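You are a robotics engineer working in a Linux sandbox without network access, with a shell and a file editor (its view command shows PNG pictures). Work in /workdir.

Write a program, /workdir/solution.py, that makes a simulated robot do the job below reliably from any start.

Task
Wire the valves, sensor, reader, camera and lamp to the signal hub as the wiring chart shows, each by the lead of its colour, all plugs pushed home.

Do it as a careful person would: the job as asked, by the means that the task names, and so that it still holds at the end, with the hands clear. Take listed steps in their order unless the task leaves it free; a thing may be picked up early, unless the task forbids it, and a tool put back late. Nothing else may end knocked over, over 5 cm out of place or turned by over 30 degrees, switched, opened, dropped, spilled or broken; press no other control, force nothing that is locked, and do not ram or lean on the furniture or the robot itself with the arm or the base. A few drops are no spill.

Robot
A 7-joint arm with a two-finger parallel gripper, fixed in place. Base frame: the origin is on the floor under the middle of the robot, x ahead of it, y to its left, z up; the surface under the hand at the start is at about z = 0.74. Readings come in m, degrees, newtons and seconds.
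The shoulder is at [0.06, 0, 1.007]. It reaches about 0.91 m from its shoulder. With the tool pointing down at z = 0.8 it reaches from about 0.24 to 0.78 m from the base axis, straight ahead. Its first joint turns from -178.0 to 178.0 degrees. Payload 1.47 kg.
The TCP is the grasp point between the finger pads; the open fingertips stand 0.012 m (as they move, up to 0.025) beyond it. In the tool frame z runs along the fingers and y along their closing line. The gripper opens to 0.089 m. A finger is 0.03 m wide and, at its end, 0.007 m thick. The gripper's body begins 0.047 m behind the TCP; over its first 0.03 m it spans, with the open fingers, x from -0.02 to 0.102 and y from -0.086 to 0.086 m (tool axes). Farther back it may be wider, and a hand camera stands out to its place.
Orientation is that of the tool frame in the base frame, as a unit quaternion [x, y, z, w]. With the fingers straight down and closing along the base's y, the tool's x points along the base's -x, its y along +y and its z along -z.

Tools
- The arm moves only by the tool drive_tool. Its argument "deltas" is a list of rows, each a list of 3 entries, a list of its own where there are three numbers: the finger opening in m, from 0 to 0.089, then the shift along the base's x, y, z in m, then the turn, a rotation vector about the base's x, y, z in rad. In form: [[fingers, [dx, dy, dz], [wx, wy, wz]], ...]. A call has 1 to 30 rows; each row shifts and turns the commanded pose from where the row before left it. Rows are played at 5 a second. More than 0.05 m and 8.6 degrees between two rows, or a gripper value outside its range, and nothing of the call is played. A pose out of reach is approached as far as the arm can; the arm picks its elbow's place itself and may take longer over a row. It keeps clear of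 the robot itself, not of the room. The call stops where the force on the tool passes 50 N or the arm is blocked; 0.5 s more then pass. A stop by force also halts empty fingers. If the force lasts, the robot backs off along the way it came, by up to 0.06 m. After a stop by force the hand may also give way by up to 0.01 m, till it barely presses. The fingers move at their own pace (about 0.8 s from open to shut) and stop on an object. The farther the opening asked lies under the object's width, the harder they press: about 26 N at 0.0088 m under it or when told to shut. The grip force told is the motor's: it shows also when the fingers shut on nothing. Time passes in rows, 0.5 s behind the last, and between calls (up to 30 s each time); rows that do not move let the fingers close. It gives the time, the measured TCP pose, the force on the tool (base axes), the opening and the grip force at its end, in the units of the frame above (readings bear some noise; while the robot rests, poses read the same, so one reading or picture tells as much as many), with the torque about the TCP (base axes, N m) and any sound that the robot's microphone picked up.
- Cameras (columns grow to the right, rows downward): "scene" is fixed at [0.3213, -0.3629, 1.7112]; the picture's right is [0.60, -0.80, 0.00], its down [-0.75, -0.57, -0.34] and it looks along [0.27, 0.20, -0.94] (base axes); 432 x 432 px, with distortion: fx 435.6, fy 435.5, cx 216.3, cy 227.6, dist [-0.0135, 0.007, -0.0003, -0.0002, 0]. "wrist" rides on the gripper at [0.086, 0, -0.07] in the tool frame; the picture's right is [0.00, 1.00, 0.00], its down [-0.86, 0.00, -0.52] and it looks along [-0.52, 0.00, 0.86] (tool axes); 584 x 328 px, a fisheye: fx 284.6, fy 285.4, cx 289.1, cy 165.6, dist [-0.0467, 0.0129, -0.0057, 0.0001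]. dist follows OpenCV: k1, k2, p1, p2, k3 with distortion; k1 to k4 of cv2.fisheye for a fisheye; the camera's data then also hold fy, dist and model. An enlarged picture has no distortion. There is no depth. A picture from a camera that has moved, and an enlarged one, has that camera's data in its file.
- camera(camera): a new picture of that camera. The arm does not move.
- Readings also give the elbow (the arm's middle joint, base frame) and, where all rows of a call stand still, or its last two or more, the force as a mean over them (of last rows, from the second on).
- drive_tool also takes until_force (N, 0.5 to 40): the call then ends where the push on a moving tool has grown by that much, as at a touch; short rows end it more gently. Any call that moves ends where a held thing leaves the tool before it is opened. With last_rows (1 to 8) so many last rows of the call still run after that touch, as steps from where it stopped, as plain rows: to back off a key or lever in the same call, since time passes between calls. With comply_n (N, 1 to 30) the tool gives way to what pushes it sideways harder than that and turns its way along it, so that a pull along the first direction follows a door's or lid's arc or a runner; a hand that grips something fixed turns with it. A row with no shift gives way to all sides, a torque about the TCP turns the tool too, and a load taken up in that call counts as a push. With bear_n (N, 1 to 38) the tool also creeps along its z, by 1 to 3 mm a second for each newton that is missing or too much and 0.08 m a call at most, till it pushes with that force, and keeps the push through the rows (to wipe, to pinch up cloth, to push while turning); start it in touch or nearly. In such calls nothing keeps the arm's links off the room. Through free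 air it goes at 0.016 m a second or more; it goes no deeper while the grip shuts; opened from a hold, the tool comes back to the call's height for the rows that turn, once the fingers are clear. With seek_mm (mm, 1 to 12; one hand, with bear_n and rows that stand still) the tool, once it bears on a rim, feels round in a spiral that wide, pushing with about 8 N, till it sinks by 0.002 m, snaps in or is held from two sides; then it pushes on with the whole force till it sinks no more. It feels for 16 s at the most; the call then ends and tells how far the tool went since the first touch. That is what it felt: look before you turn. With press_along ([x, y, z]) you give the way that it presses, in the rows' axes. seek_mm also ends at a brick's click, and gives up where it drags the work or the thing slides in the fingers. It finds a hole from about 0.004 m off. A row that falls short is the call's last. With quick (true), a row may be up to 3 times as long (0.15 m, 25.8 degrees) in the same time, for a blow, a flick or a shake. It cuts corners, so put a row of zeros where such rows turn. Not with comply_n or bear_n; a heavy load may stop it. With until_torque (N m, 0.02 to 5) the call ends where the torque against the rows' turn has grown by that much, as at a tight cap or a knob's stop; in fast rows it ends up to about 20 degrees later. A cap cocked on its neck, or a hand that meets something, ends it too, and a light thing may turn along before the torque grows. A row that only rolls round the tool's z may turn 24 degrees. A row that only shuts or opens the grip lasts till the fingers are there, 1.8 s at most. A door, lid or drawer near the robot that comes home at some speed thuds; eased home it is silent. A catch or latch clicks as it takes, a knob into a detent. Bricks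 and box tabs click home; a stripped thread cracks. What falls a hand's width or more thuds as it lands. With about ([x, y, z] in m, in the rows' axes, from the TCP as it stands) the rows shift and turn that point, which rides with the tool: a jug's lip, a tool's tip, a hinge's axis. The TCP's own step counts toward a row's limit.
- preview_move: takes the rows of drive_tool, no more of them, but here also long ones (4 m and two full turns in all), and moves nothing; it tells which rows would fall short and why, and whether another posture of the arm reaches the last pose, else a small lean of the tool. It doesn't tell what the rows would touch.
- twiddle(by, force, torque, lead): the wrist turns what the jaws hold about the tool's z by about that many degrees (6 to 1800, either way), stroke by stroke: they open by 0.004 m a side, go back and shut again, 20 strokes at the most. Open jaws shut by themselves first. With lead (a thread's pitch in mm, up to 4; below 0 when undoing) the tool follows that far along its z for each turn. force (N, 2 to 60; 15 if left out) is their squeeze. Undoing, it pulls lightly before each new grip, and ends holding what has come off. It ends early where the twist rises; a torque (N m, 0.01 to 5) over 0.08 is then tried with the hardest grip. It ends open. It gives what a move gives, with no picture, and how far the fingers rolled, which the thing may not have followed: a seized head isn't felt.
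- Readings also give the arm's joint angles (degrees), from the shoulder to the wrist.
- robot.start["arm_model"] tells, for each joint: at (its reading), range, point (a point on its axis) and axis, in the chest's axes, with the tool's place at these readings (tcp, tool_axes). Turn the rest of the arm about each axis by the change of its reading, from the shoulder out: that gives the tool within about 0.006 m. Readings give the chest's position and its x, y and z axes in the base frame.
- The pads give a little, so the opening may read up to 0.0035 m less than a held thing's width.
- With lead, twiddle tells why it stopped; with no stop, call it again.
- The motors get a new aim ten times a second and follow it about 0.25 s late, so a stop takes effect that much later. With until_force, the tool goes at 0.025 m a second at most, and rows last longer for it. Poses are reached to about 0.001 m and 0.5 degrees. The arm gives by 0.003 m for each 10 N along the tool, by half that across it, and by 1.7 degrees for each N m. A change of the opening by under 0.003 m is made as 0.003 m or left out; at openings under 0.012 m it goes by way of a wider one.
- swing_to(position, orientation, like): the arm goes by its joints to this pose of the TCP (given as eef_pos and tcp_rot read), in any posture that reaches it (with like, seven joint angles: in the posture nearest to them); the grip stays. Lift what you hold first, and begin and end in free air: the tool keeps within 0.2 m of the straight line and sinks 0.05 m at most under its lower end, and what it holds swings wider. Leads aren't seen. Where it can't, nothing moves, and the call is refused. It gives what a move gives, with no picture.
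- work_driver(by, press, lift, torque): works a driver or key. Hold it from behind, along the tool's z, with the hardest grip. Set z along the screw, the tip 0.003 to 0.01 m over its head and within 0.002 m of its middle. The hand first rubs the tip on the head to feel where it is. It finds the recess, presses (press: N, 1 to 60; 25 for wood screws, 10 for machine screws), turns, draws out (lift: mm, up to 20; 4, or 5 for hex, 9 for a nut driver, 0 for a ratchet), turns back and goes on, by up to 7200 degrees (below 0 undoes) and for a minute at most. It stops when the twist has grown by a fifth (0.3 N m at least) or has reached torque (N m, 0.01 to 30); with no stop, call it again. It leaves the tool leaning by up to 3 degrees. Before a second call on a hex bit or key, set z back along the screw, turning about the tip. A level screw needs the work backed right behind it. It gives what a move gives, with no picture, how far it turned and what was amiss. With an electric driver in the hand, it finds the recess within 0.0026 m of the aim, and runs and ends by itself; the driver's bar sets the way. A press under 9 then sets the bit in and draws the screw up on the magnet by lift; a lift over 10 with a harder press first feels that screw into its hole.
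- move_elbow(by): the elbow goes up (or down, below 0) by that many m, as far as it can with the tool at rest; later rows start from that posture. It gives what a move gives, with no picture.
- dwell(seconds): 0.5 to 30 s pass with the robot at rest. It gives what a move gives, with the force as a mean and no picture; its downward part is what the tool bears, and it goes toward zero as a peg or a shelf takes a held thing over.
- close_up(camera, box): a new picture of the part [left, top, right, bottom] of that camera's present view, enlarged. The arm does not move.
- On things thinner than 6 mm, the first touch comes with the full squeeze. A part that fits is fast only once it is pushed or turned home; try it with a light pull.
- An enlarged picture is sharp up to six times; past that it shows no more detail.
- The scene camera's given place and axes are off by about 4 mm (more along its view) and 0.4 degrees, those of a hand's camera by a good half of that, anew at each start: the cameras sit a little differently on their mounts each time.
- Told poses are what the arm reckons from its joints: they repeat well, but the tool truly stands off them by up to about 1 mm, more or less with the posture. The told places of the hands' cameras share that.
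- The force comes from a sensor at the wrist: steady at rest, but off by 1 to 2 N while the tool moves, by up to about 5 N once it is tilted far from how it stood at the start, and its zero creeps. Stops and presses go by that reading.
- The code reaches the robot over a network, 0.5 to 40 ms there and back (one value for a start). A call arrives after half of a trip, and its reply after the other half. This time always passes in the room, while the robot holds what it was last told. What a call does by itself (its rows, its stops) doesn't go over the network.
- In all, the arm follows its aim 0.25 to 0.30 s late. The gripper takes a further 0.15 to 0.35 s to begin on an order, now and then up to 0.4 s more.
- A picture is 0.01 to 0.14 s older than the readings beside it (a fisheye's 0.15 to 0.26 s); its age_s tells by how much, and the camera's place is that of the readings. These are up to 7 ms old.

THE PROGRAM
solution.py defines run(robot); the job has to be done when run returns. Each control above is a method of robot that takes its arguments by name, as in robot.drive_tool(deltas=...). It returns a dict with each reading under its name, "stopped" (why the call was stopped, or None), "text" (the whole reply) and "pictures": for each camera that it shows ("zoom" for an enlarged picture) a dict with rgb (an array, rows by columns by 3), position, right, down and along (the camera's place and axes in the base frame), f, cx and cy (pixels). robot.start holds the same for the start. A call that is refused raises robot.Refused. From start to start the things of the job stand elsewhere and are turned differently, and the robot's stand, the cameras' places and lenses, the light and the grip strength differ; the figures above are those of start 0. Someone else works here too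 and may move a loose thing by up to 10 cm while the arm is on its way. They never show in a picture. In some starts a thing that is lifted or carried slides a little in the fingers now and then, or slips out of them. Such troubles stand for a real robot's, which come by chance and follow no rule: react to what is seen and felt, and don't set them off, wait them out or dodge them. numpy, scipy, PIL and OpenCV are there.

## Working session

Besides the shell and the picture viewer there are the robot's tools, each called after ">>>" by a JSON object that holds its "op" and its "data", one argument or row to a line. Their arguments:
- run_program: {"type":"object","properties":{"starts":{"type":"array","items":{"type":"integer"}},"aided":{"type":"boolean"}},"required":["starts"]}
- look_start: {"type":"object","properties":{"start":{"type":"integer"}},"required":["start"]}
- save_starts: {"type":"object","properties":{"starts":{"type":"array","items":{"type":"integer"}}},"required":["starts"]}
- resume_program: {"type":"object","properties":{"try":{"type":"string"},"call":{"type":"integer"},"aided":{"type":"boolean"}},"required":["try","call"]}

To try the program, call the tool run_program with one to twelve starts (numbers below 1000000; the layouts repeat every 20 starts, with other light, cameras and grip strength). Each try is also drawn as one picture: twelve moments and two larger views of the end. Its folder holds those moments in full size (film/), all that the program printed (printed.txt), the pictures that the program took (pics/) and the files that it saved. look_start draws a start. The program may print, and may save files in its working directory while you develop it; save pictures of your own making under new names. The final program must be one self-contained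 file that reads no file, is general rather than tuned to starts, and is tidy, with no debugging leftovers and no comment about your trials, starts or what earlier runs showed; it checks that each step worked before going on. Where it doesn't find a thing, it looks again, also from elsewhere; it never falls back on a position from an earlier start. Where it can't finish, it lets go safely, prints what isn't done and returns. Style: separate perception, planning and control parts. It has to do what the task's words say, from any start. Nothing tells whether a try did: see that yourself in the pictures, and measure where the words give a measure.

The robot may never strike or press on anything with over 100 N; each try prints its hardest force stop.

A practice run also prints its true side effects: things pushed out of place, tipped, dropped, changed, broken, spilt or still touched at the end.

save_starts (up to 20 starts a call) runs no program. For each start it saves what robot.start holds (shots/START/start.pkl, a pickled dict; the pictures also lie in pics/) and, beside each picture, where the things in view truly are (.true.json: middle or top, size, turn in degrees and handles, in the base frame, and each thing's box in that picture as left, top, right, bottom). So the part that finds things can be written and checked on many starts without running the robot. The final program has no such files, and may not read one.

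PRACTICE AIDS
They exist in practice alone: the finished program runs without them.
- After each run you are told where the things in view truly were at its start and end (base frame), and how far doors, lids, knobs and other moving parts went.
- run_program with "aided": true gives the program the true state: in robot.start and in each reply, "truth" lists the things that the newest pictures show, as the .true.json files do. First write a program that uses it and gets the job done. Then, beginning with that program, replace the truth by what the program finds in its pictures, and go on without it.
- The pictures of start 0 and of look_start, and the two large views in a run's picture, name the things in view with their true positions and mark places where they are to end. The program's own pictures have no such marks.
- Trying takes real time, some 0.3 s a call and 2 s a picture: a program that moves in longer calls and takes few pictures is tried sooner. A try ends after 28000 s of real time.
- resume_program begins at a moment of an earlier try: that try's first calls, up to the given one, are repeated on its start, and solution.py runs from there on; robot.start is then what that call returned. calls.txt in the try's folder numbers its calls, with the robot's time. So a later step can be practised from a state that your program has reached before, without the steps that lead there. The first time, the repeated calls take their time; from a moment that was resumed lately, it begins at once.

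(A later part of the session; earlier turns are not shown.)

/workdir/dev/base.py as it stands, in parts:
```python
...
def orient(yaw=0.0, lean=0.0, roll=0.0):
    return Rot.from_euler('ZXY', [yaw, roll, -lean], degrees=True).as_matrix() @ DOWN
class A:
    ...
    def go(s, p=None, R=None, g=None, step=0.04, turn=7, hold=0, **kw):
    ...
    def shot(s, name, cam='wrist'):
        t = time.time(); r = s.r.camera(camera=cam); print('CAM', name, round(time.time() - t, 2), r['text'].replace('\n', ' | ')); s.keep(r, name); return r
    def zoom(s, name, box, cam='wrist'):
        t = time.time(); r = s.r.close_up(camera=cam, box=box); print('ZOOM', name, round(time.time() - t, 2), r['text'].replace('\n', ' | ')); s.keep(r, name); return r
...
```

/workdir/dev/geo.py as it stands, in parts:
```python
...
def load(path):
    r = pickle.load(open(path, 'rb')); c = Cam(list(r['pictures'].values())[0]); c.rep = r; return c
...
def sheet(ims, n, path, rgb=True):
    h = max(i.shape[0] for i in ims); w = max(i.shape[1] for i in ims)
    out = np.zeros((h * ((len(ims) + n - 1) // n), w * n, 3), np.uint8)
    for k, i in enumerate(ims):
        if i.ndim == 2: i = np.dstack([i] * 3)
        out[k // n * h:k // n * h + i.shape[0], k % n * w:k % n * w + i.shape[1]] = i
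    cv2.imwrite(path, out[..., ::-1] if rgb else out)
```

>>> {"op": "resume_program", "data": {
  "try": "005_start0",
  "call": 41,
  "aided": true
}}

```text
start 0: the program ran to its end; ended at 51 s after 17 calls; force stops 0; side effects: io black lead b is still touched; picture: runs/007_start0/film.png
truly, at the start (base frame, m): red lead middle [0.487, 0.058, 0.743]; red plug middle [0.596, 0.048, 0.747], turned -107.0 degrees; red plug middle [0.602, 0.024, 0.747], turned -101.0 degrees; blue lead middle [0.542, 0.125, 0.743]; blue plug middle [0.653, 0.168, 0.747], turned -82.0 degrees; blue plug middle [0.66, 0.116, 0.747], turned -82.0 degrees; yellow lead middle [0.527, -0.035, 0.743]; yellow plug middle [0.646, -0.015, 0.747], turned -93.0 degrees; yellow plug middle [0.643, -0.067, 0.747], turned -93.0 degrees; black lead middle [0.498, -0.149, 0.743]; black plug middle [0.61, -0.108, 0.747], turned -82.0 degrees; black plug middle [0.616, -0.159, 0.747], turned -82.0 degrees; green lead middle [0.54, -0.42, 0.743]; green plug middle [0.645, -0.365, 0.747], turned -75.0 degrees; green plug middle [0.658, -0.415, 0.747], turned -75.0 degrees; purple lead middle [0.472, -0.25, 0.743]
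truly, at the end (base frame, m): red lead middle [0.487, 0.058, 0.743]; red plug middle [0.596, 0.048, 0.747], turned -107.0 degrees; red plug middle [0.602, 0.024, 0.747], turned -101.0 degrees; blue lead middle [0.542, 0.125, 0.743]; blue plug middle [0.653, 0.168, 0.747], turned -82.0 degrees; blue plug middle [0.66, 0.116, 0.747], turned -82.0 degrees; yellow lead middle [0.527, -0.035, 0.743]; yellow plug middle [0.646, -0.015, 0.747], turned -93.0 degrees; yellow plug middle [0.643, -0.067, 0.747], turned -93.0 degrees; black lead middle [0.57, -0.112, 0.752]; black plug middle [0.674, -0.084, 0.747], turned -93.0 degrees; black plug middle [0.691, -0.114, 0.78], turned -91.0 degrees; green lead middle [0.54, -0.42, 0.743]; green plug middle [0.645, -0.365, 0.747], turned -75.0 degrees; green plug middle [0.658, -0.415, 0.747], turned -75.0 degrees; purple lead middle [0.472, -0.25, 0.743]
: 25.8 | joint angles: [-137.8, -58.8, 113.5, 102.6, 79.6, 51.1, 123.3] |  [] None
GO [ 0.6843 -0.1127  0.8035] 1.82 time_s: 45.7 | eef_pos: [0.68, -0.1131, 0.8038] | tcp_rot: [0.002, 0.985, 0.0, 0.17] | force: [-12.7, 1.6, 3.6] | moment: [0.06, 0.16, 0.07] | opening: 0.0192 | grip_force: 26.6 | joint angles: [-138.0, -58.9, 113.5, 102.2, 79.3, 51.4, 123.6] |  [] None
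GO [ 0.6863 -0.1127  0.8035] 1.86 time_s: 46.4 | eef_pos: [0.6804, -0.1132, 0.8038] | tcp_rot: [0.002, 0.985, 0.001, 0.17] | force: [-15.6, 2.6, 5.8] | moment: [0.08, 0.17, 0.09] | opening: 0.0192 | grip_force: 26.1 | joint angles: [-138.1, -59.0, 113.5, 102.1, 79.3, 51.5, 123.7] |  [] None
GO [ 0.6883 -0.1127  0.8035] 2.01 time_s: 47.2 | eef_pos: [0.6841, -0.1133, 0.8037] | tcp_rot: [0.002, 0.985, 0.0, 0.171] | force: [-10.7, 0.7, 2.2] | moment: [0.03, 0.13, 0.08] | opening: 0.0192 | grip_force: 26.3 | joint angles: [-138.5, -59.3, 113.7, 101.3, 79.3, 51.5, 124.0] |  ['heard: snap'] None
ZOOM in 3.89 3.60 times; it has an f, cx and cy of its own
GO [ 0.6863 -0.1127  0.8035] 1.82 time_s: 47.9 | eef_pos: [0.684, -0.1133, 0.8036] | tcp_rot: [0.002, 0.985, 0.0, 0.173] | force: [-5.9, 0.2, 1.1] | moment: [0.01, 0.1, 0.04] | opening: 0.0192 | grip_force: 26.0 | joint angles: [-138.4, -59.3, 113.7, 101.5, 79.6, 51.2, 123.8] |  [] None
GO [ 0.6843 -0.1127  0.8035] 1.91 time_s: 48.7 | eef_pos: [0.684, -0.1132, 0.8036] | tcp_rot: [0.002, 0.985, -0.001, 0.175] | force: [-2.5, -0.9, -0.1] | moment: [-0.01, 0.04, 0.01] | opening: 0.0192 | grip_force: 25.9 | joint angles: [-138.3, -59.2, 113.7, 101.7, 79.8, 51.0, 123.6] |  [] None
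GO [ 0.6823 -0.1127  0.8035] 2.32 time_s: 49.4 | eef_pos: [0.6839, -0.1132, 0.8034] | tcp_rot: [0.002, 0.984, -0.002, 0.177] | force: [3.1, -1.7, -1.7] | moment: [-0.04, -0.03, -0.03] | opening: 0.0192 | grip_force: 25.5 | joint angles: [-138.1, -59.2, 113.7, 102.0, 80.2, 50.7, 123.4] |  [] None
GO [ 0.6803 -0.1127  0.8035] 2.05 time_s: 50.2 | eef_pos: [0.6828, -0.1128, 0.8033] | tcp_rot: [0.002, 0.984, -0.003, 0.179] | force: [7.5, -2.4, -2.8] | moment: [-0.05, -0.08, -0.07] | opening: 0.0192 | grip_force: 26.2 | joint angles: [-137.7, -59.0, 113.7, 102.5, 80.5, 50.3, 123.0] |  [] None
GO [ 0.6783 -0.1127  0.8035] 2.14 time_s: 50.9 | eef_pos: [0.6821, -0.1129, 0.8033] | tcp_rot: [0.003, 0.984, -0.003, 0.179] | force: [8.2, -2.9, -3.2] | moment: [-0.04, -0.11, -0.08] | opening: 0.0192 | grip_force: 26.4 | joint angles: [-137.6, -58.9, 113.7, 102.7, 80.6, 50.2, 123.0] |  [] None
```

```bash
cd /workdir; d=$(ls -d runs/* | tail -1); echo $d; sed -E 's/\| joint angles[^|]*//; s/tcp_rot/q/' $d/printed.txt | cut -c1-300; cd dev;  python3 -c "
from geo import *
sheet([load(f'../runs/{n}.pkl').rgb[::-1,::-1] for n in ('006_start0/held','006_start0/held_b','007_start0/in')],3,'a.png')"
```

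```text
runs/007_start0
GO [ 0.6703 -0.1127  0.8035] 3.53 time_s: 40.5 | eef_pos: [0.6704, -0.1123, 0.8033] | q: [0.002, 0.985, -0.001, 0.175] | force: [-0.1, 0.2, -0.3] | mean force: [0.1, 0.2, -0.23] | moment: [0.0, 0.01, 0.0] | opening: 0.0192 | grip_force: 25.6 |  [] None
GO [ 0.6723 -0.1127  0.8035] 2.47 time_s: 41.3 | eef_pos: [0.6725, -0.1128, 0.8035] | q: [0.002, 0.985, 0.0, 0.175] | force: [0.0, 0.3, -0.2] | moment: [-0.02, 0.03, 0.0] | opening: 0.0192 | grip_force: 25.7 |  [] None
GO [ 0.6743 -0.1127  0.8035] 2.61 time_s: 42.0 | eef_pos: [0.674, -0.113, 0.8028] | q: [0.002, 0.985, -0.001, 0.175] | force: [0.0, 0.3, -0.1] | moment: [-0.02, 0.03, 0.0] | opening: 0.0192 | grip_force: 26.1 |  [] None
GO [ 0.6763 -0.1127  0.8035] 2.24 time_s: 42.7 | eef_pos: [0.6758, -0.1126, 0.8033] | q: [0.002, 0.985, 0.0, 0.175] | force: [-1.6, 0.5, 0.8] | moment: [-0.03, 0.03, 0.0] | opening: 0.0192 | grip_force: 25.7 |  [] None
GO [ 0.6783 -0.1127  0.8035] 2.4 time_s: 43.5 | eef_pos: [0.6766, -0.1127, 0.8037] | q: [0.003, 0.985, 0.0, 0.175] | force: [-3.8, 0.3, 1.0] | moment: [0.01, 0.06, 0.01] | opening: 0.0192 | grip_force: 26.2 |  [] None
GO [ 0.6803 -0.1127  0.8035] 2.77 time_s: 44.2 | eef_pos: [0.6777, -0.113, 0.8037] | q: [0.002, 0.985, 0.0, 0.173] | force: [-7.1, 0.9, 2.1] | moment: [0.02, 0.1, 0.03] | opening: 0.0192 | grip_force: 26.1 |  [] None
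GO [ 0.6823 -0.1127  0.8035] 2.05 time_s: 44.9 | eef_pos: [0.679, -0.1131, 0.8038] | q: [0.002, 0.985, 0.0, 0.172] | force: [-9.4, 1.7, 2.6] | moment: [0.02, 0.12, 0.06] | opening: 0.0192 | grip_force: 25.8 |  [] None
GO [ 0.6843 -0.1127  0.8035] 1.82 time_s: 45.7 | eef_pos: [0.68, -0.1131, 0.8038] | q: [0.002, 0.985, 0.0, 0.17] | force: [-12.7, 1.6, 3.6] | moment: [0.06, 0.16, 0.07] | opening: 0.0192 | grip_force: 26.6 |  [] None
GO [ 0.6863 -0.1127  0.8035] 1.86 time_s: 46.4 | eef_pos: [0.6804, -0.1132, 0.8038] | q: [0.002, 0.985, 0.001, 0.17] | force: [-15.6, 2.6, 5.8] | moment: [0.08, 0.17, 0.09] | opening: 0.0192 | grip_force: 26.1 |  [] None
GO [ 0.6883 -0.1127  0.8035] 2.01 time_s: 47.2 | eef_pos: [0.6841, -0.1133, 0.8037] | q: [0.002, 0.985, 0.0, 0.171] | force: [-10.7, 0.7, 2.2] | moment: [0.03, 0.13, 0.08] | opening: 0.0192 | grip_force: 26.3 |  ['heard: snap'] None
ZOOM in 3.89 3.60 times; it has an f, cx and cy of its own
GO [ 0.6863 -0.1127  0.8035] 1.82 time_s: 47.9 | eef_pos: [0.684, -0.1133, 0.8036] | q: [0.002, 0.985, 0.0, 0.173] | force: [-5.9, 0.2, 1.1] | moment: [0.01, 0.1, 0.04] | opening: 0.0192 | grip_force: 26.0 |  [] None
GO [ 0.6843 -0.1127  0.8035] 1.91 time_s: 48.7 | eef_pos: [0.684, -0.1132, 0.8036] | q: [0.002, 0.985, -0.001, 0.175] | force: [-2.5, -0.9, -0.1] | moment: [-0.01, 0.04, 0.01] | opening: 0.0192 | grip_force: 25.9 |  [] None
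GO [ 0.6823 -0.1127  0.8035] 2.32 time_s: 49.4 | eef_pos: [0.6839, -0.1132, 0.8034] | q: [0.002, 0.984, -0.002, 0.177] | force: [3.1, -1.7, -1.7] | moment: [-0.04, -0.03, -0.03] | opening: 0.0192 | grip_force: 25.5 |  [] None
GO [ 0.6803 -0.1127  0.8035] 2.05 time_s: 50.2 | eef_pos: [0.6828, -0.1128, 0.8033] | q: [0.002, 0.984, -0.003, 0.179] | force: [7.5, -2.4, -2.8] | moment: [-0.05, -0.08, -0.07] | opening: 0.0192 | grip_force: 26.2 |  [] None
GO [ 0.6783 -0.1127  0.8035] 2.14 time_s: 50.9 | eef_pos: [0.6821, -0.1129, 0.8033] | q: [0.003, 0.984, -0.003, 0.179] | force: [8.2, -2.9, -3.2] | moment: [-0.04, -0.11, -0.08] | opening: 0.0192 | grip_force: 26.4 |  [] None
```

View /workdir/dev/a.png

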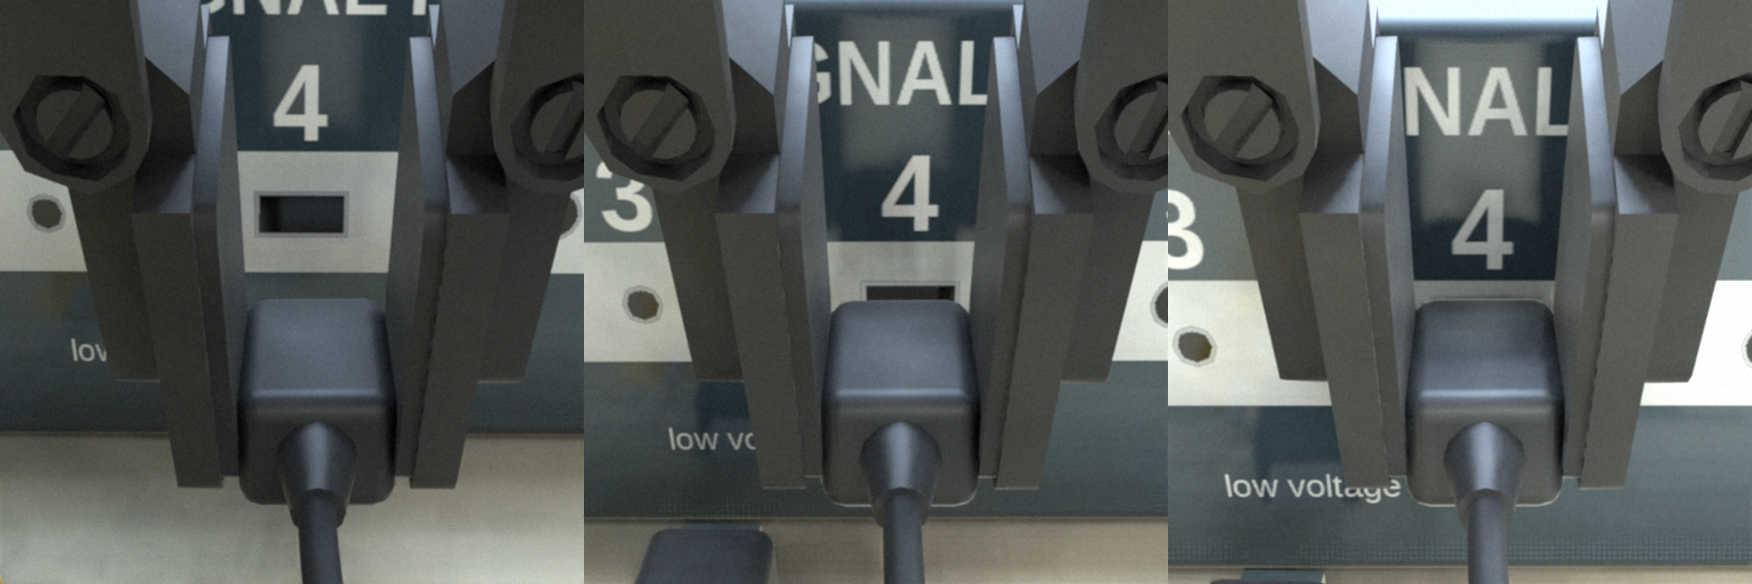

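```bash
cd /workdir; cat dev/base.py > solution.py; cat >> solution.py <<'EOF'
def run(robot):
    r = robot.dwell(seconds=0.5)
    robot.start.update(r)
    a = A(robot); a.g = 0.0; a.p = np.array([0.654, -0.1162, 0.7955]); a.R = R = orient(0, 20)
    print([t for t in a.shot('w0')['truth'] if t['name'] == 'black plug'])
    off = np.array([0.026 + 0.009, 0.0, -0.0235])
    S = np.array([0.7093, -0.1127, 0.780])
    p = S - off
    Z = [0.0, [0, 0, 0], [0, 0, 0]]
    def call(**kw):
        t = time.time(); r = robot.drive_tool(**kw); print('CALL', round(time.time() - t, 1), r['text'].replace('\n', ' | ')); a.p = np.array(r['eef_pos']); return r
    for dy, dz, kw in [(0, 0, dict(bear_n=22, seek_mm=3)), (2.5, 1.5, dict(bear_n=22, seek_mm=4)), (1.0, -1.0, dict(bear_n=22))]:
        a.go(p + [-0.002, dy / 1000, dz / 1000], R, hold=2)
        print([t for t in a.shot('w1')['truth'] if t['name'] == 'black plug'])
        call(deltas=[Z] * (2 if 'seek_mm' in kw else 10), press_along=[1, 0, 0], **kw)
        print(robot.dwell(seconds=0.5)['text'].split('joint')[0].replace('\n', ' | '))
        call(deltas=[[0.0, [-0.002, 0, 0], [0, 0, 0]]])
        call(deltas=[[0.0, [-0.004, 0, 0], [0, 0, 0]]] * 5 + [Z])
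        a.R = Rot.from_quat(robot.dwell(seconds=0.5)['tcp_rot']).as_matrix()
    a.zoom('held', [222, 175, 362, 315])
EOF
```

```text
(no output)
```

>>> {"op": "resume_program", "data": {
  "try": "005_start0",
  "call": 41,
  "aided": true
}}

```text
start 0: the program ran to its end; ended at 74 s after 24 calls; force stops 0; side effects: io black lead b is still touched; picture: runs/008_start0/film.png
truly, at the start (base frame, m): red lead middle [0.487, 0.058, 0.743]; red plug middle [0.596, 0.048, 0.747], turned -107.0 degrees; red plug middle [0.602, 0.024, 0.747], turned -101.0 degrees; blue lead middle [0.542, 0.125, 0.743]; blue plug middle [0.653, 0.168, 0.747], turned -82.0 degrees; blue plug middle [0.66, 0.116, 0.747], turned -82.0 degrees; yellow lead middle [0.527, -0.035, 0.743]; yellow plug middle [0.646, -0.015, 0.747], turned -93.0 degrees; yellow plug middle [0.643, -0.067, 0.747], turned -93.0 degrees; black lead middle [0.498, -0.149, 0.743]; black plug middle [0.61, -0.108, 0.747], turned -82.0 degrees; black plug middle [0.616, -0.159, 0.747], turned -82.0 degrees; green lead middle [0.54, -0.42, 0.743]; green plug middle [0.645, -0.365, 0.747], turned -75.0 degrees; green plug middle [0.658, -0.415, 0.747], turned -75.0 degrees; purple lead middle [0.472, -0.25, 0.743]
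truly, at the end (base frame, m): red lead middle [0.487, 0.058, 0.743]; red plug middle [0.596, 0.048, 0.747], turned -107.0 degrees; red plug middle [0.602, 0.024, 0.747], turned -101.0 degrees; blue lead middle [0.542, 0.125, 0.743]; blue plug middle [0.653, 0.168, 0.747], turned -82.0 degrees; blue plug middle [0.66, 0.116, 0.747], turned -82.0 degrees; yellow lead middle [0.527, -0.035, 0.743]; yellow plug middle [0.646, -0.015, 0.747], turned -93.0 degrees; yellow plug middle [0.643, -0.067, 0.747], turned -93.0 degrees; black lead middle [0.566, -0.098, 0.751]; black plug middle [0.681, -0.082, 0.747], turned -97.0 degrees; black plug middle [0.679, -0.113, 0.779], turned -90.0 degrees; green lead middle [0.54, -0.42, 0.743]; green plug middle [0.645, -0.365, 0.747], turned -75.0 degrees; green plug middle [0.658, -0.415, 0.747], turned -75.0 degrees; purple lead middle [0.472, -0.25, 0.743]
chest position: [-0.0001, 0.0001, 1.007] | chest axes: [[1.0, 0.0, 0.0], [0.0, 1.0, 0.0], [0.0, 0.0, 1.0]] | heard: pop
GO [ 0.6723 -0.1117  0.8025] 3.32 time_s: 66.6 | eef_pos: [0.6713, -0.1117, 0.8022] | tcp_rot: [-0.001, 0.985, -0.002, 0.175] | force: [-0.1, 0.1, -0.2] | mean force: [-0.05, 0.15, -0.13] | moment: [0.0, 0.01, 0.01] | opening: 0.0189 | grip_force: 26.0 | joint angles: [-136.1, -58.8, 112.6, 104.8, 81.1, 50.9, 121.7] |  [] None
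CAM w1 2.3 taken
[{'name': 'black plug', 'centre': [0.679, -0.083, 0.747], 'size': [0.019, 0.015, 0.052], 'yaw': -96.0, 'tilt': 90, 'foot_top_z': [0.74, 0.755]}, {'name': 'black plug', 'centre': [0.68, -0.113, 0.779], 'size': [0.019, 0.015, 0.052], 'yaw': -90.0, 'tilt': 89, 'foot_top_z': [0.771, 0.787]}]
CALL 6.2 time_s: 69.2 | eef_pos: [0.6844, -0.1133, 0.804] | tcp_rot: [0.001, 0.986, 0.0, 0.169] | force: [-20.7, 3.3, 8.2] | mean force: [-15.61, 2.46, 6.1] | moment: [0.06, 0.15, 0.09] | opening: 0.0192 | grip_force: 25.7 | joint angles: [-138.3, -60.3, 112.9, 100.9, 79.9, 52.5, 124.0] | elbow: [0.2901, 0.1399, 1.1349] | joints allow a turn about the tool's z of: [50.0, -320.0] | chest position: [-0.0005, -0.0001, 1.007] | chest axes: [[1.0, 0.0, 0.0007], [0.0, 1.0, -0.0001], [-0.0007, 0.0001, 1.0]] | heard: snap
time_s: 70.2 | eef_pos: [0.6844, -0.1133, 0.804] | tcp_rot: [0.001, 0.986, 0.0, 0.169] | force: [-20.9, 3.2, 8.1] | mean force: [-20.94, 3.27, 8.16] | moment: [0.05, 0.12, 0.1] | opening: 0.0192 | grip_force: 26.0 | 
CALL 2.0 time_s: 71.0 | eef_pos: [0.6843, -0.1133, 0.8039] | tcp_rot: [0.002, 0.985, 0.001, 0.171] | force: [-16.6, 2.2, 6.7] | moment: [0.02, 0.11, 0.08] | opening: 0.0192 | grip_force: 25.7 | joint angles: [-138.2, -60.2, 112.9, 101.1, 80.2, 52.4, 123.8] | elbow: [0.2889, 0.1399, 1.1351] | joints allow a turn about the tool's z of: [50.0, -320.0] | chest position: [-0.0004, -0.0002, 1.007] | chest axes: [[1.0, 0.0, 0.0005], [0.0, 1.0, -0.0001], [-0.0005, 0.0001, 1.0]]
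CALL 4.4 time_s: 72.7 | eef_pos: [0.6704, -0.1118, 0.8027] | tcp_rot: [0.001, 0.985, -0.001, 0.175] | force: [0.1, 0.3, -0.3] | moment: [-0.03, 0.03, -0.01] | opening: 0.0192 | grip_force: 26.1 | joint angles: [-135.9, -58.8, 112.3, 105.0, 81.3, 51.1, 121.7] | elbow: [0.2811, 0.1473, 1.142] | joints allow a turn about the tool's z of: [50.0, -320.0] | chest position: [0.0001, -0.0, 1.0068] | chest axes: [[1.0, 0.0, 0.0], [0.0, 1.0, 0.0], [0.0, 0.0, 1.0]] | heard: pop
ZOOM held 2.21 3.60 times; it has an f, cx and cy of its own
```

```bash
cd /workdir; d=$(ls -d runs/* | tail -1); echo $d; sed -E 's/\| joint angles[^|]*//; s/tcp_rot/q/; s/\| elbow[^|]*//; s/\| chest[^|]*//g; s/\| joints allow[^|]*//; s/.size[^]]*\]//g; s/.foot_top[^}]*//g' $d/printed.txt | cut -c1-480
```

```text
runs/008_start0
CAM w0 1.77 taken
[{'name': 'black plug', 'centre': [0.613, -0.104, 0.747], , 'yaw': -92.0, 'tilt': 90, }, {'name': 'black plug', 'centre': [0.663, -0.117, 0.772], , 'yaw': -90.0, 'tilt': 90, }]
GO [ 0.6723 -0.1127  0.8035] 3.13 time_s: 40.5 | eef_pos: [0.6727, -0.1125, 0.8035] | q: [0.002, 0.984, -0.001, 0.176] | force: [-0.1, 0.2, -0.4] | mean force: [0.14, 0.2, -0.19] | moment: [-0.02, -0.01, -0.02] | opening: 0.0192 | grip_force: 25.6 |  [] None
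CAM w1 1.94 taken
[{'name': 'black plug', 'centre': [0.67, -0.084, 0.747], , 'yaw': -88.0, 'tilt': 90, }, {'name': 'black plug', 'centre': [0.682, -0.114, 0.78], , 'yaw': -90.0, 'tilt': 90, }]
CALL 24.8 time_s: 48.9 | eef_pos: [0.6853, -0.114, 0.8056] | q: [0.0, 0.99, 0.008, 0.141] | force: [-1.0, 0.2, 0.2] | mean force: [-8.84, 1.38, 3.07] | moment: [-0.02, -0.02, 0.0] | opening: 0.0192 | grip_force: 26.1 | the tool went since the first touch: [0.0078, -0.0005, 0.0019] | heard: snap | stopped in row 2: it sank and bears again, or is held from two sides; the commanded pose is now the measured one
time_s: 49.9 | eef_pos: [0.6853, -0.114, 0.8056] | q: [0.0, 0.99, 0.008, 0.141] | force: [-1.2, 0.2, 0.1] | mean force: [-1.15, 0.24, 0.28] | moment: [0.01, -0.02, 0.01] | opening: 0.0192 | grip_force: 26.0 | 
CALL 1.6 time_s: 50.6 | eef_pos: [0.6852, -0.1139, 0.8055] | q: [0.0, 0.99, 0.007, 0.143] | force: [3.2, -0.7, -1.3] | moment: [-0.03, -0.06, -0.03] | opening: 0.0192 | grip_force: 26.1 
CALL 4.9 time_s: 52.4 | eef_pos: [0.6637, -0.114, 0.8052] | q: [0.0, 0.99, 0.008, 0.141] | force: [0.0, 0.1, -0.1] | moment: [0.02, 0.03, 0.01] | opening: 0.0192 | grip_force: 26.3 | heard: pop
GO [ 0.6723 -0.1102  0.805 ] 2.92 time_s: 54.5 | eef_pos: [0.6722, -0.1096, 0.8052] | q: [-0.002, 0.985, 0.0, 0.174] | force: [-0.2, 0.2, -0.3] | mean force: [-0.02, 0.1, -0.15] | moment: [0.01, 0.0, 0.0] | opening: 0.0189 | grip_force: 26.2 |  [] None
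CAM w1 2.5 taken
[{'name': 'black plug', 'centre': [0.675, -0.084, 0.747], , 'yaw': -92.0, 'tilt': 90, }, {'name': 'black plug', 'centre': [0.681, -0.111, 0.782], , 'yaw': -90.0, 'tilt': 89, }]
CALL 19.8 time_s: 61.0 | eef_pos: [0.6854, -0.1138, 0.8057] | q: [0.001, 0.99, 0.006, 0.14] | force: [-1.4, 0.3, -0.4] | mean force: [-8.76, 1.06, 0.13] | moment: [-0.02, -0.04, 0.03] | opening: 0.0192 | grip_force: 26.0 | the tool went since the first touch: [0.01, -0.0037, 0.0014] | heard: snap | stopped in row 2: it sank and bears again, or is held from two sides; the commanded pose is now the measured one
time_s: 62.0 | eef_pos: [0.6854, -0.1138, 0.8057] | q: [0.001, 0.99, 0.007, 0.14] | force: [-1.5, 0.2, -0.3] | mean force: [-1.54, 0.33, -0.21] | moment: [0.0, -0.06, 0.02] | opening: 0.0192 | grip_force: 25.9 | 
CALL 1.6 time_s: 62.7 | eef_pos: [0.6853, -0.1137, 0.8057] | q: [0.001, 0.99, 0.006, 0.142] | force: [3.3, -0.8, -1.6] | moment: [-0.02, -0.08, -0.02] | opening: 0.0192 | grip_force: 26.2 
CALL 4.6 time_s: 64.5 | eef_pos: [0.6646, -0.1138, 0.8057] | q: [0.001, 0.99, 0.007, 0.14] | force: [0.0, 0.3, -0.2] | moment: [-0.03, 0.01, -0.01] | opening: 0.0192 | grip_force: 26.2 | heard: pop
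GO [ 0.6723 -0.1117  0.8025] 3.32 time_s: 66.6 | eef_pos: [0.6713, -0.1117, 0.8022] | q: [-0.001, 0.985, -0.002, 0.175] | force: [-0.1, 0.1, -0.2] | mean force: [-0.05, 0.15, -0.13] | moment: [0.0, 0.01, 0.01] | opening: 0.0189 | grip_force: 26.0 |  [] None
CAM w1 2.3 taken
[{'name': 'black plug', 'centre': [0.679, -0.083, 0.747], , 'yaw': -96.0, 'tilt': 90, }, {'name': 'black plug', 'centre': [0.68, -0.113, 0.779], , 'yaw': -90.0, 'tilt': 89, }]
CALL 6.2 time_s: 69.2 | eef_pos: [0.6844, -0.1133, 0.804] | q: [0.001, 0.986, 0.0, 0.169] | force: [-20.7, 3.3, 8.2] | mean force: [-15.61, 2.46, 6.1] | moment: [0.06, 0.15, 0.09] | opening: 0.0192 | grip_force: 25.7 | heard: snap
time_s: 70.2 | eef_pos: [0.6844, -0.1133, 0.804] | q: [0.001, 0.986, 0.0, 0.169] | force: [-20.9, 3.2, 8.1] | mean force: [-20.94, 3.27, 8.16] | moment: [0.05, 0.12, 0.1] | opening: 0.0192 | grip_force: 26.0 | 
CALL 2.0 time_s: 71.0 | eef_pos: [0.6843, -0.1133, 0.8039] | q: [0.002, 0.985, 0.001, 0.171] | force: [-16.6, 2.2, 6.7] | moment: [0.02, 0.11, 0.08] | opening: 0.0192 | grip_force: 25.7 
CALL 4.4 time_s: 72.7 | eef_pos: [0.6704, -0.1118, 0.8027] | q: [0.001, 0.985, -0.001, 0.175] | force: [0.1, 0.3, -0.3] | moment: [-0.03, 0.03, -0.01] | opening: 0.0192 | grip_force: 26.1 | heard: pop
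ZOOM held 2.21 3.60 times; it has an f, cx and cy of its own
```

```bash
cd /workdir/dev;  python3 -c "
from geo import *
sheet([load(f'../runs/{n}.pkl').rgb[::-1,::-1] for n in ('008_start0/w0','008_start0/w1')]+[cv2.imread(sorted(glob.glob('../runs/007_start0/film/*'))[i])[...,::-1] for i in (0,-1)],2,'a.png')"
```

```text
(no output)
```

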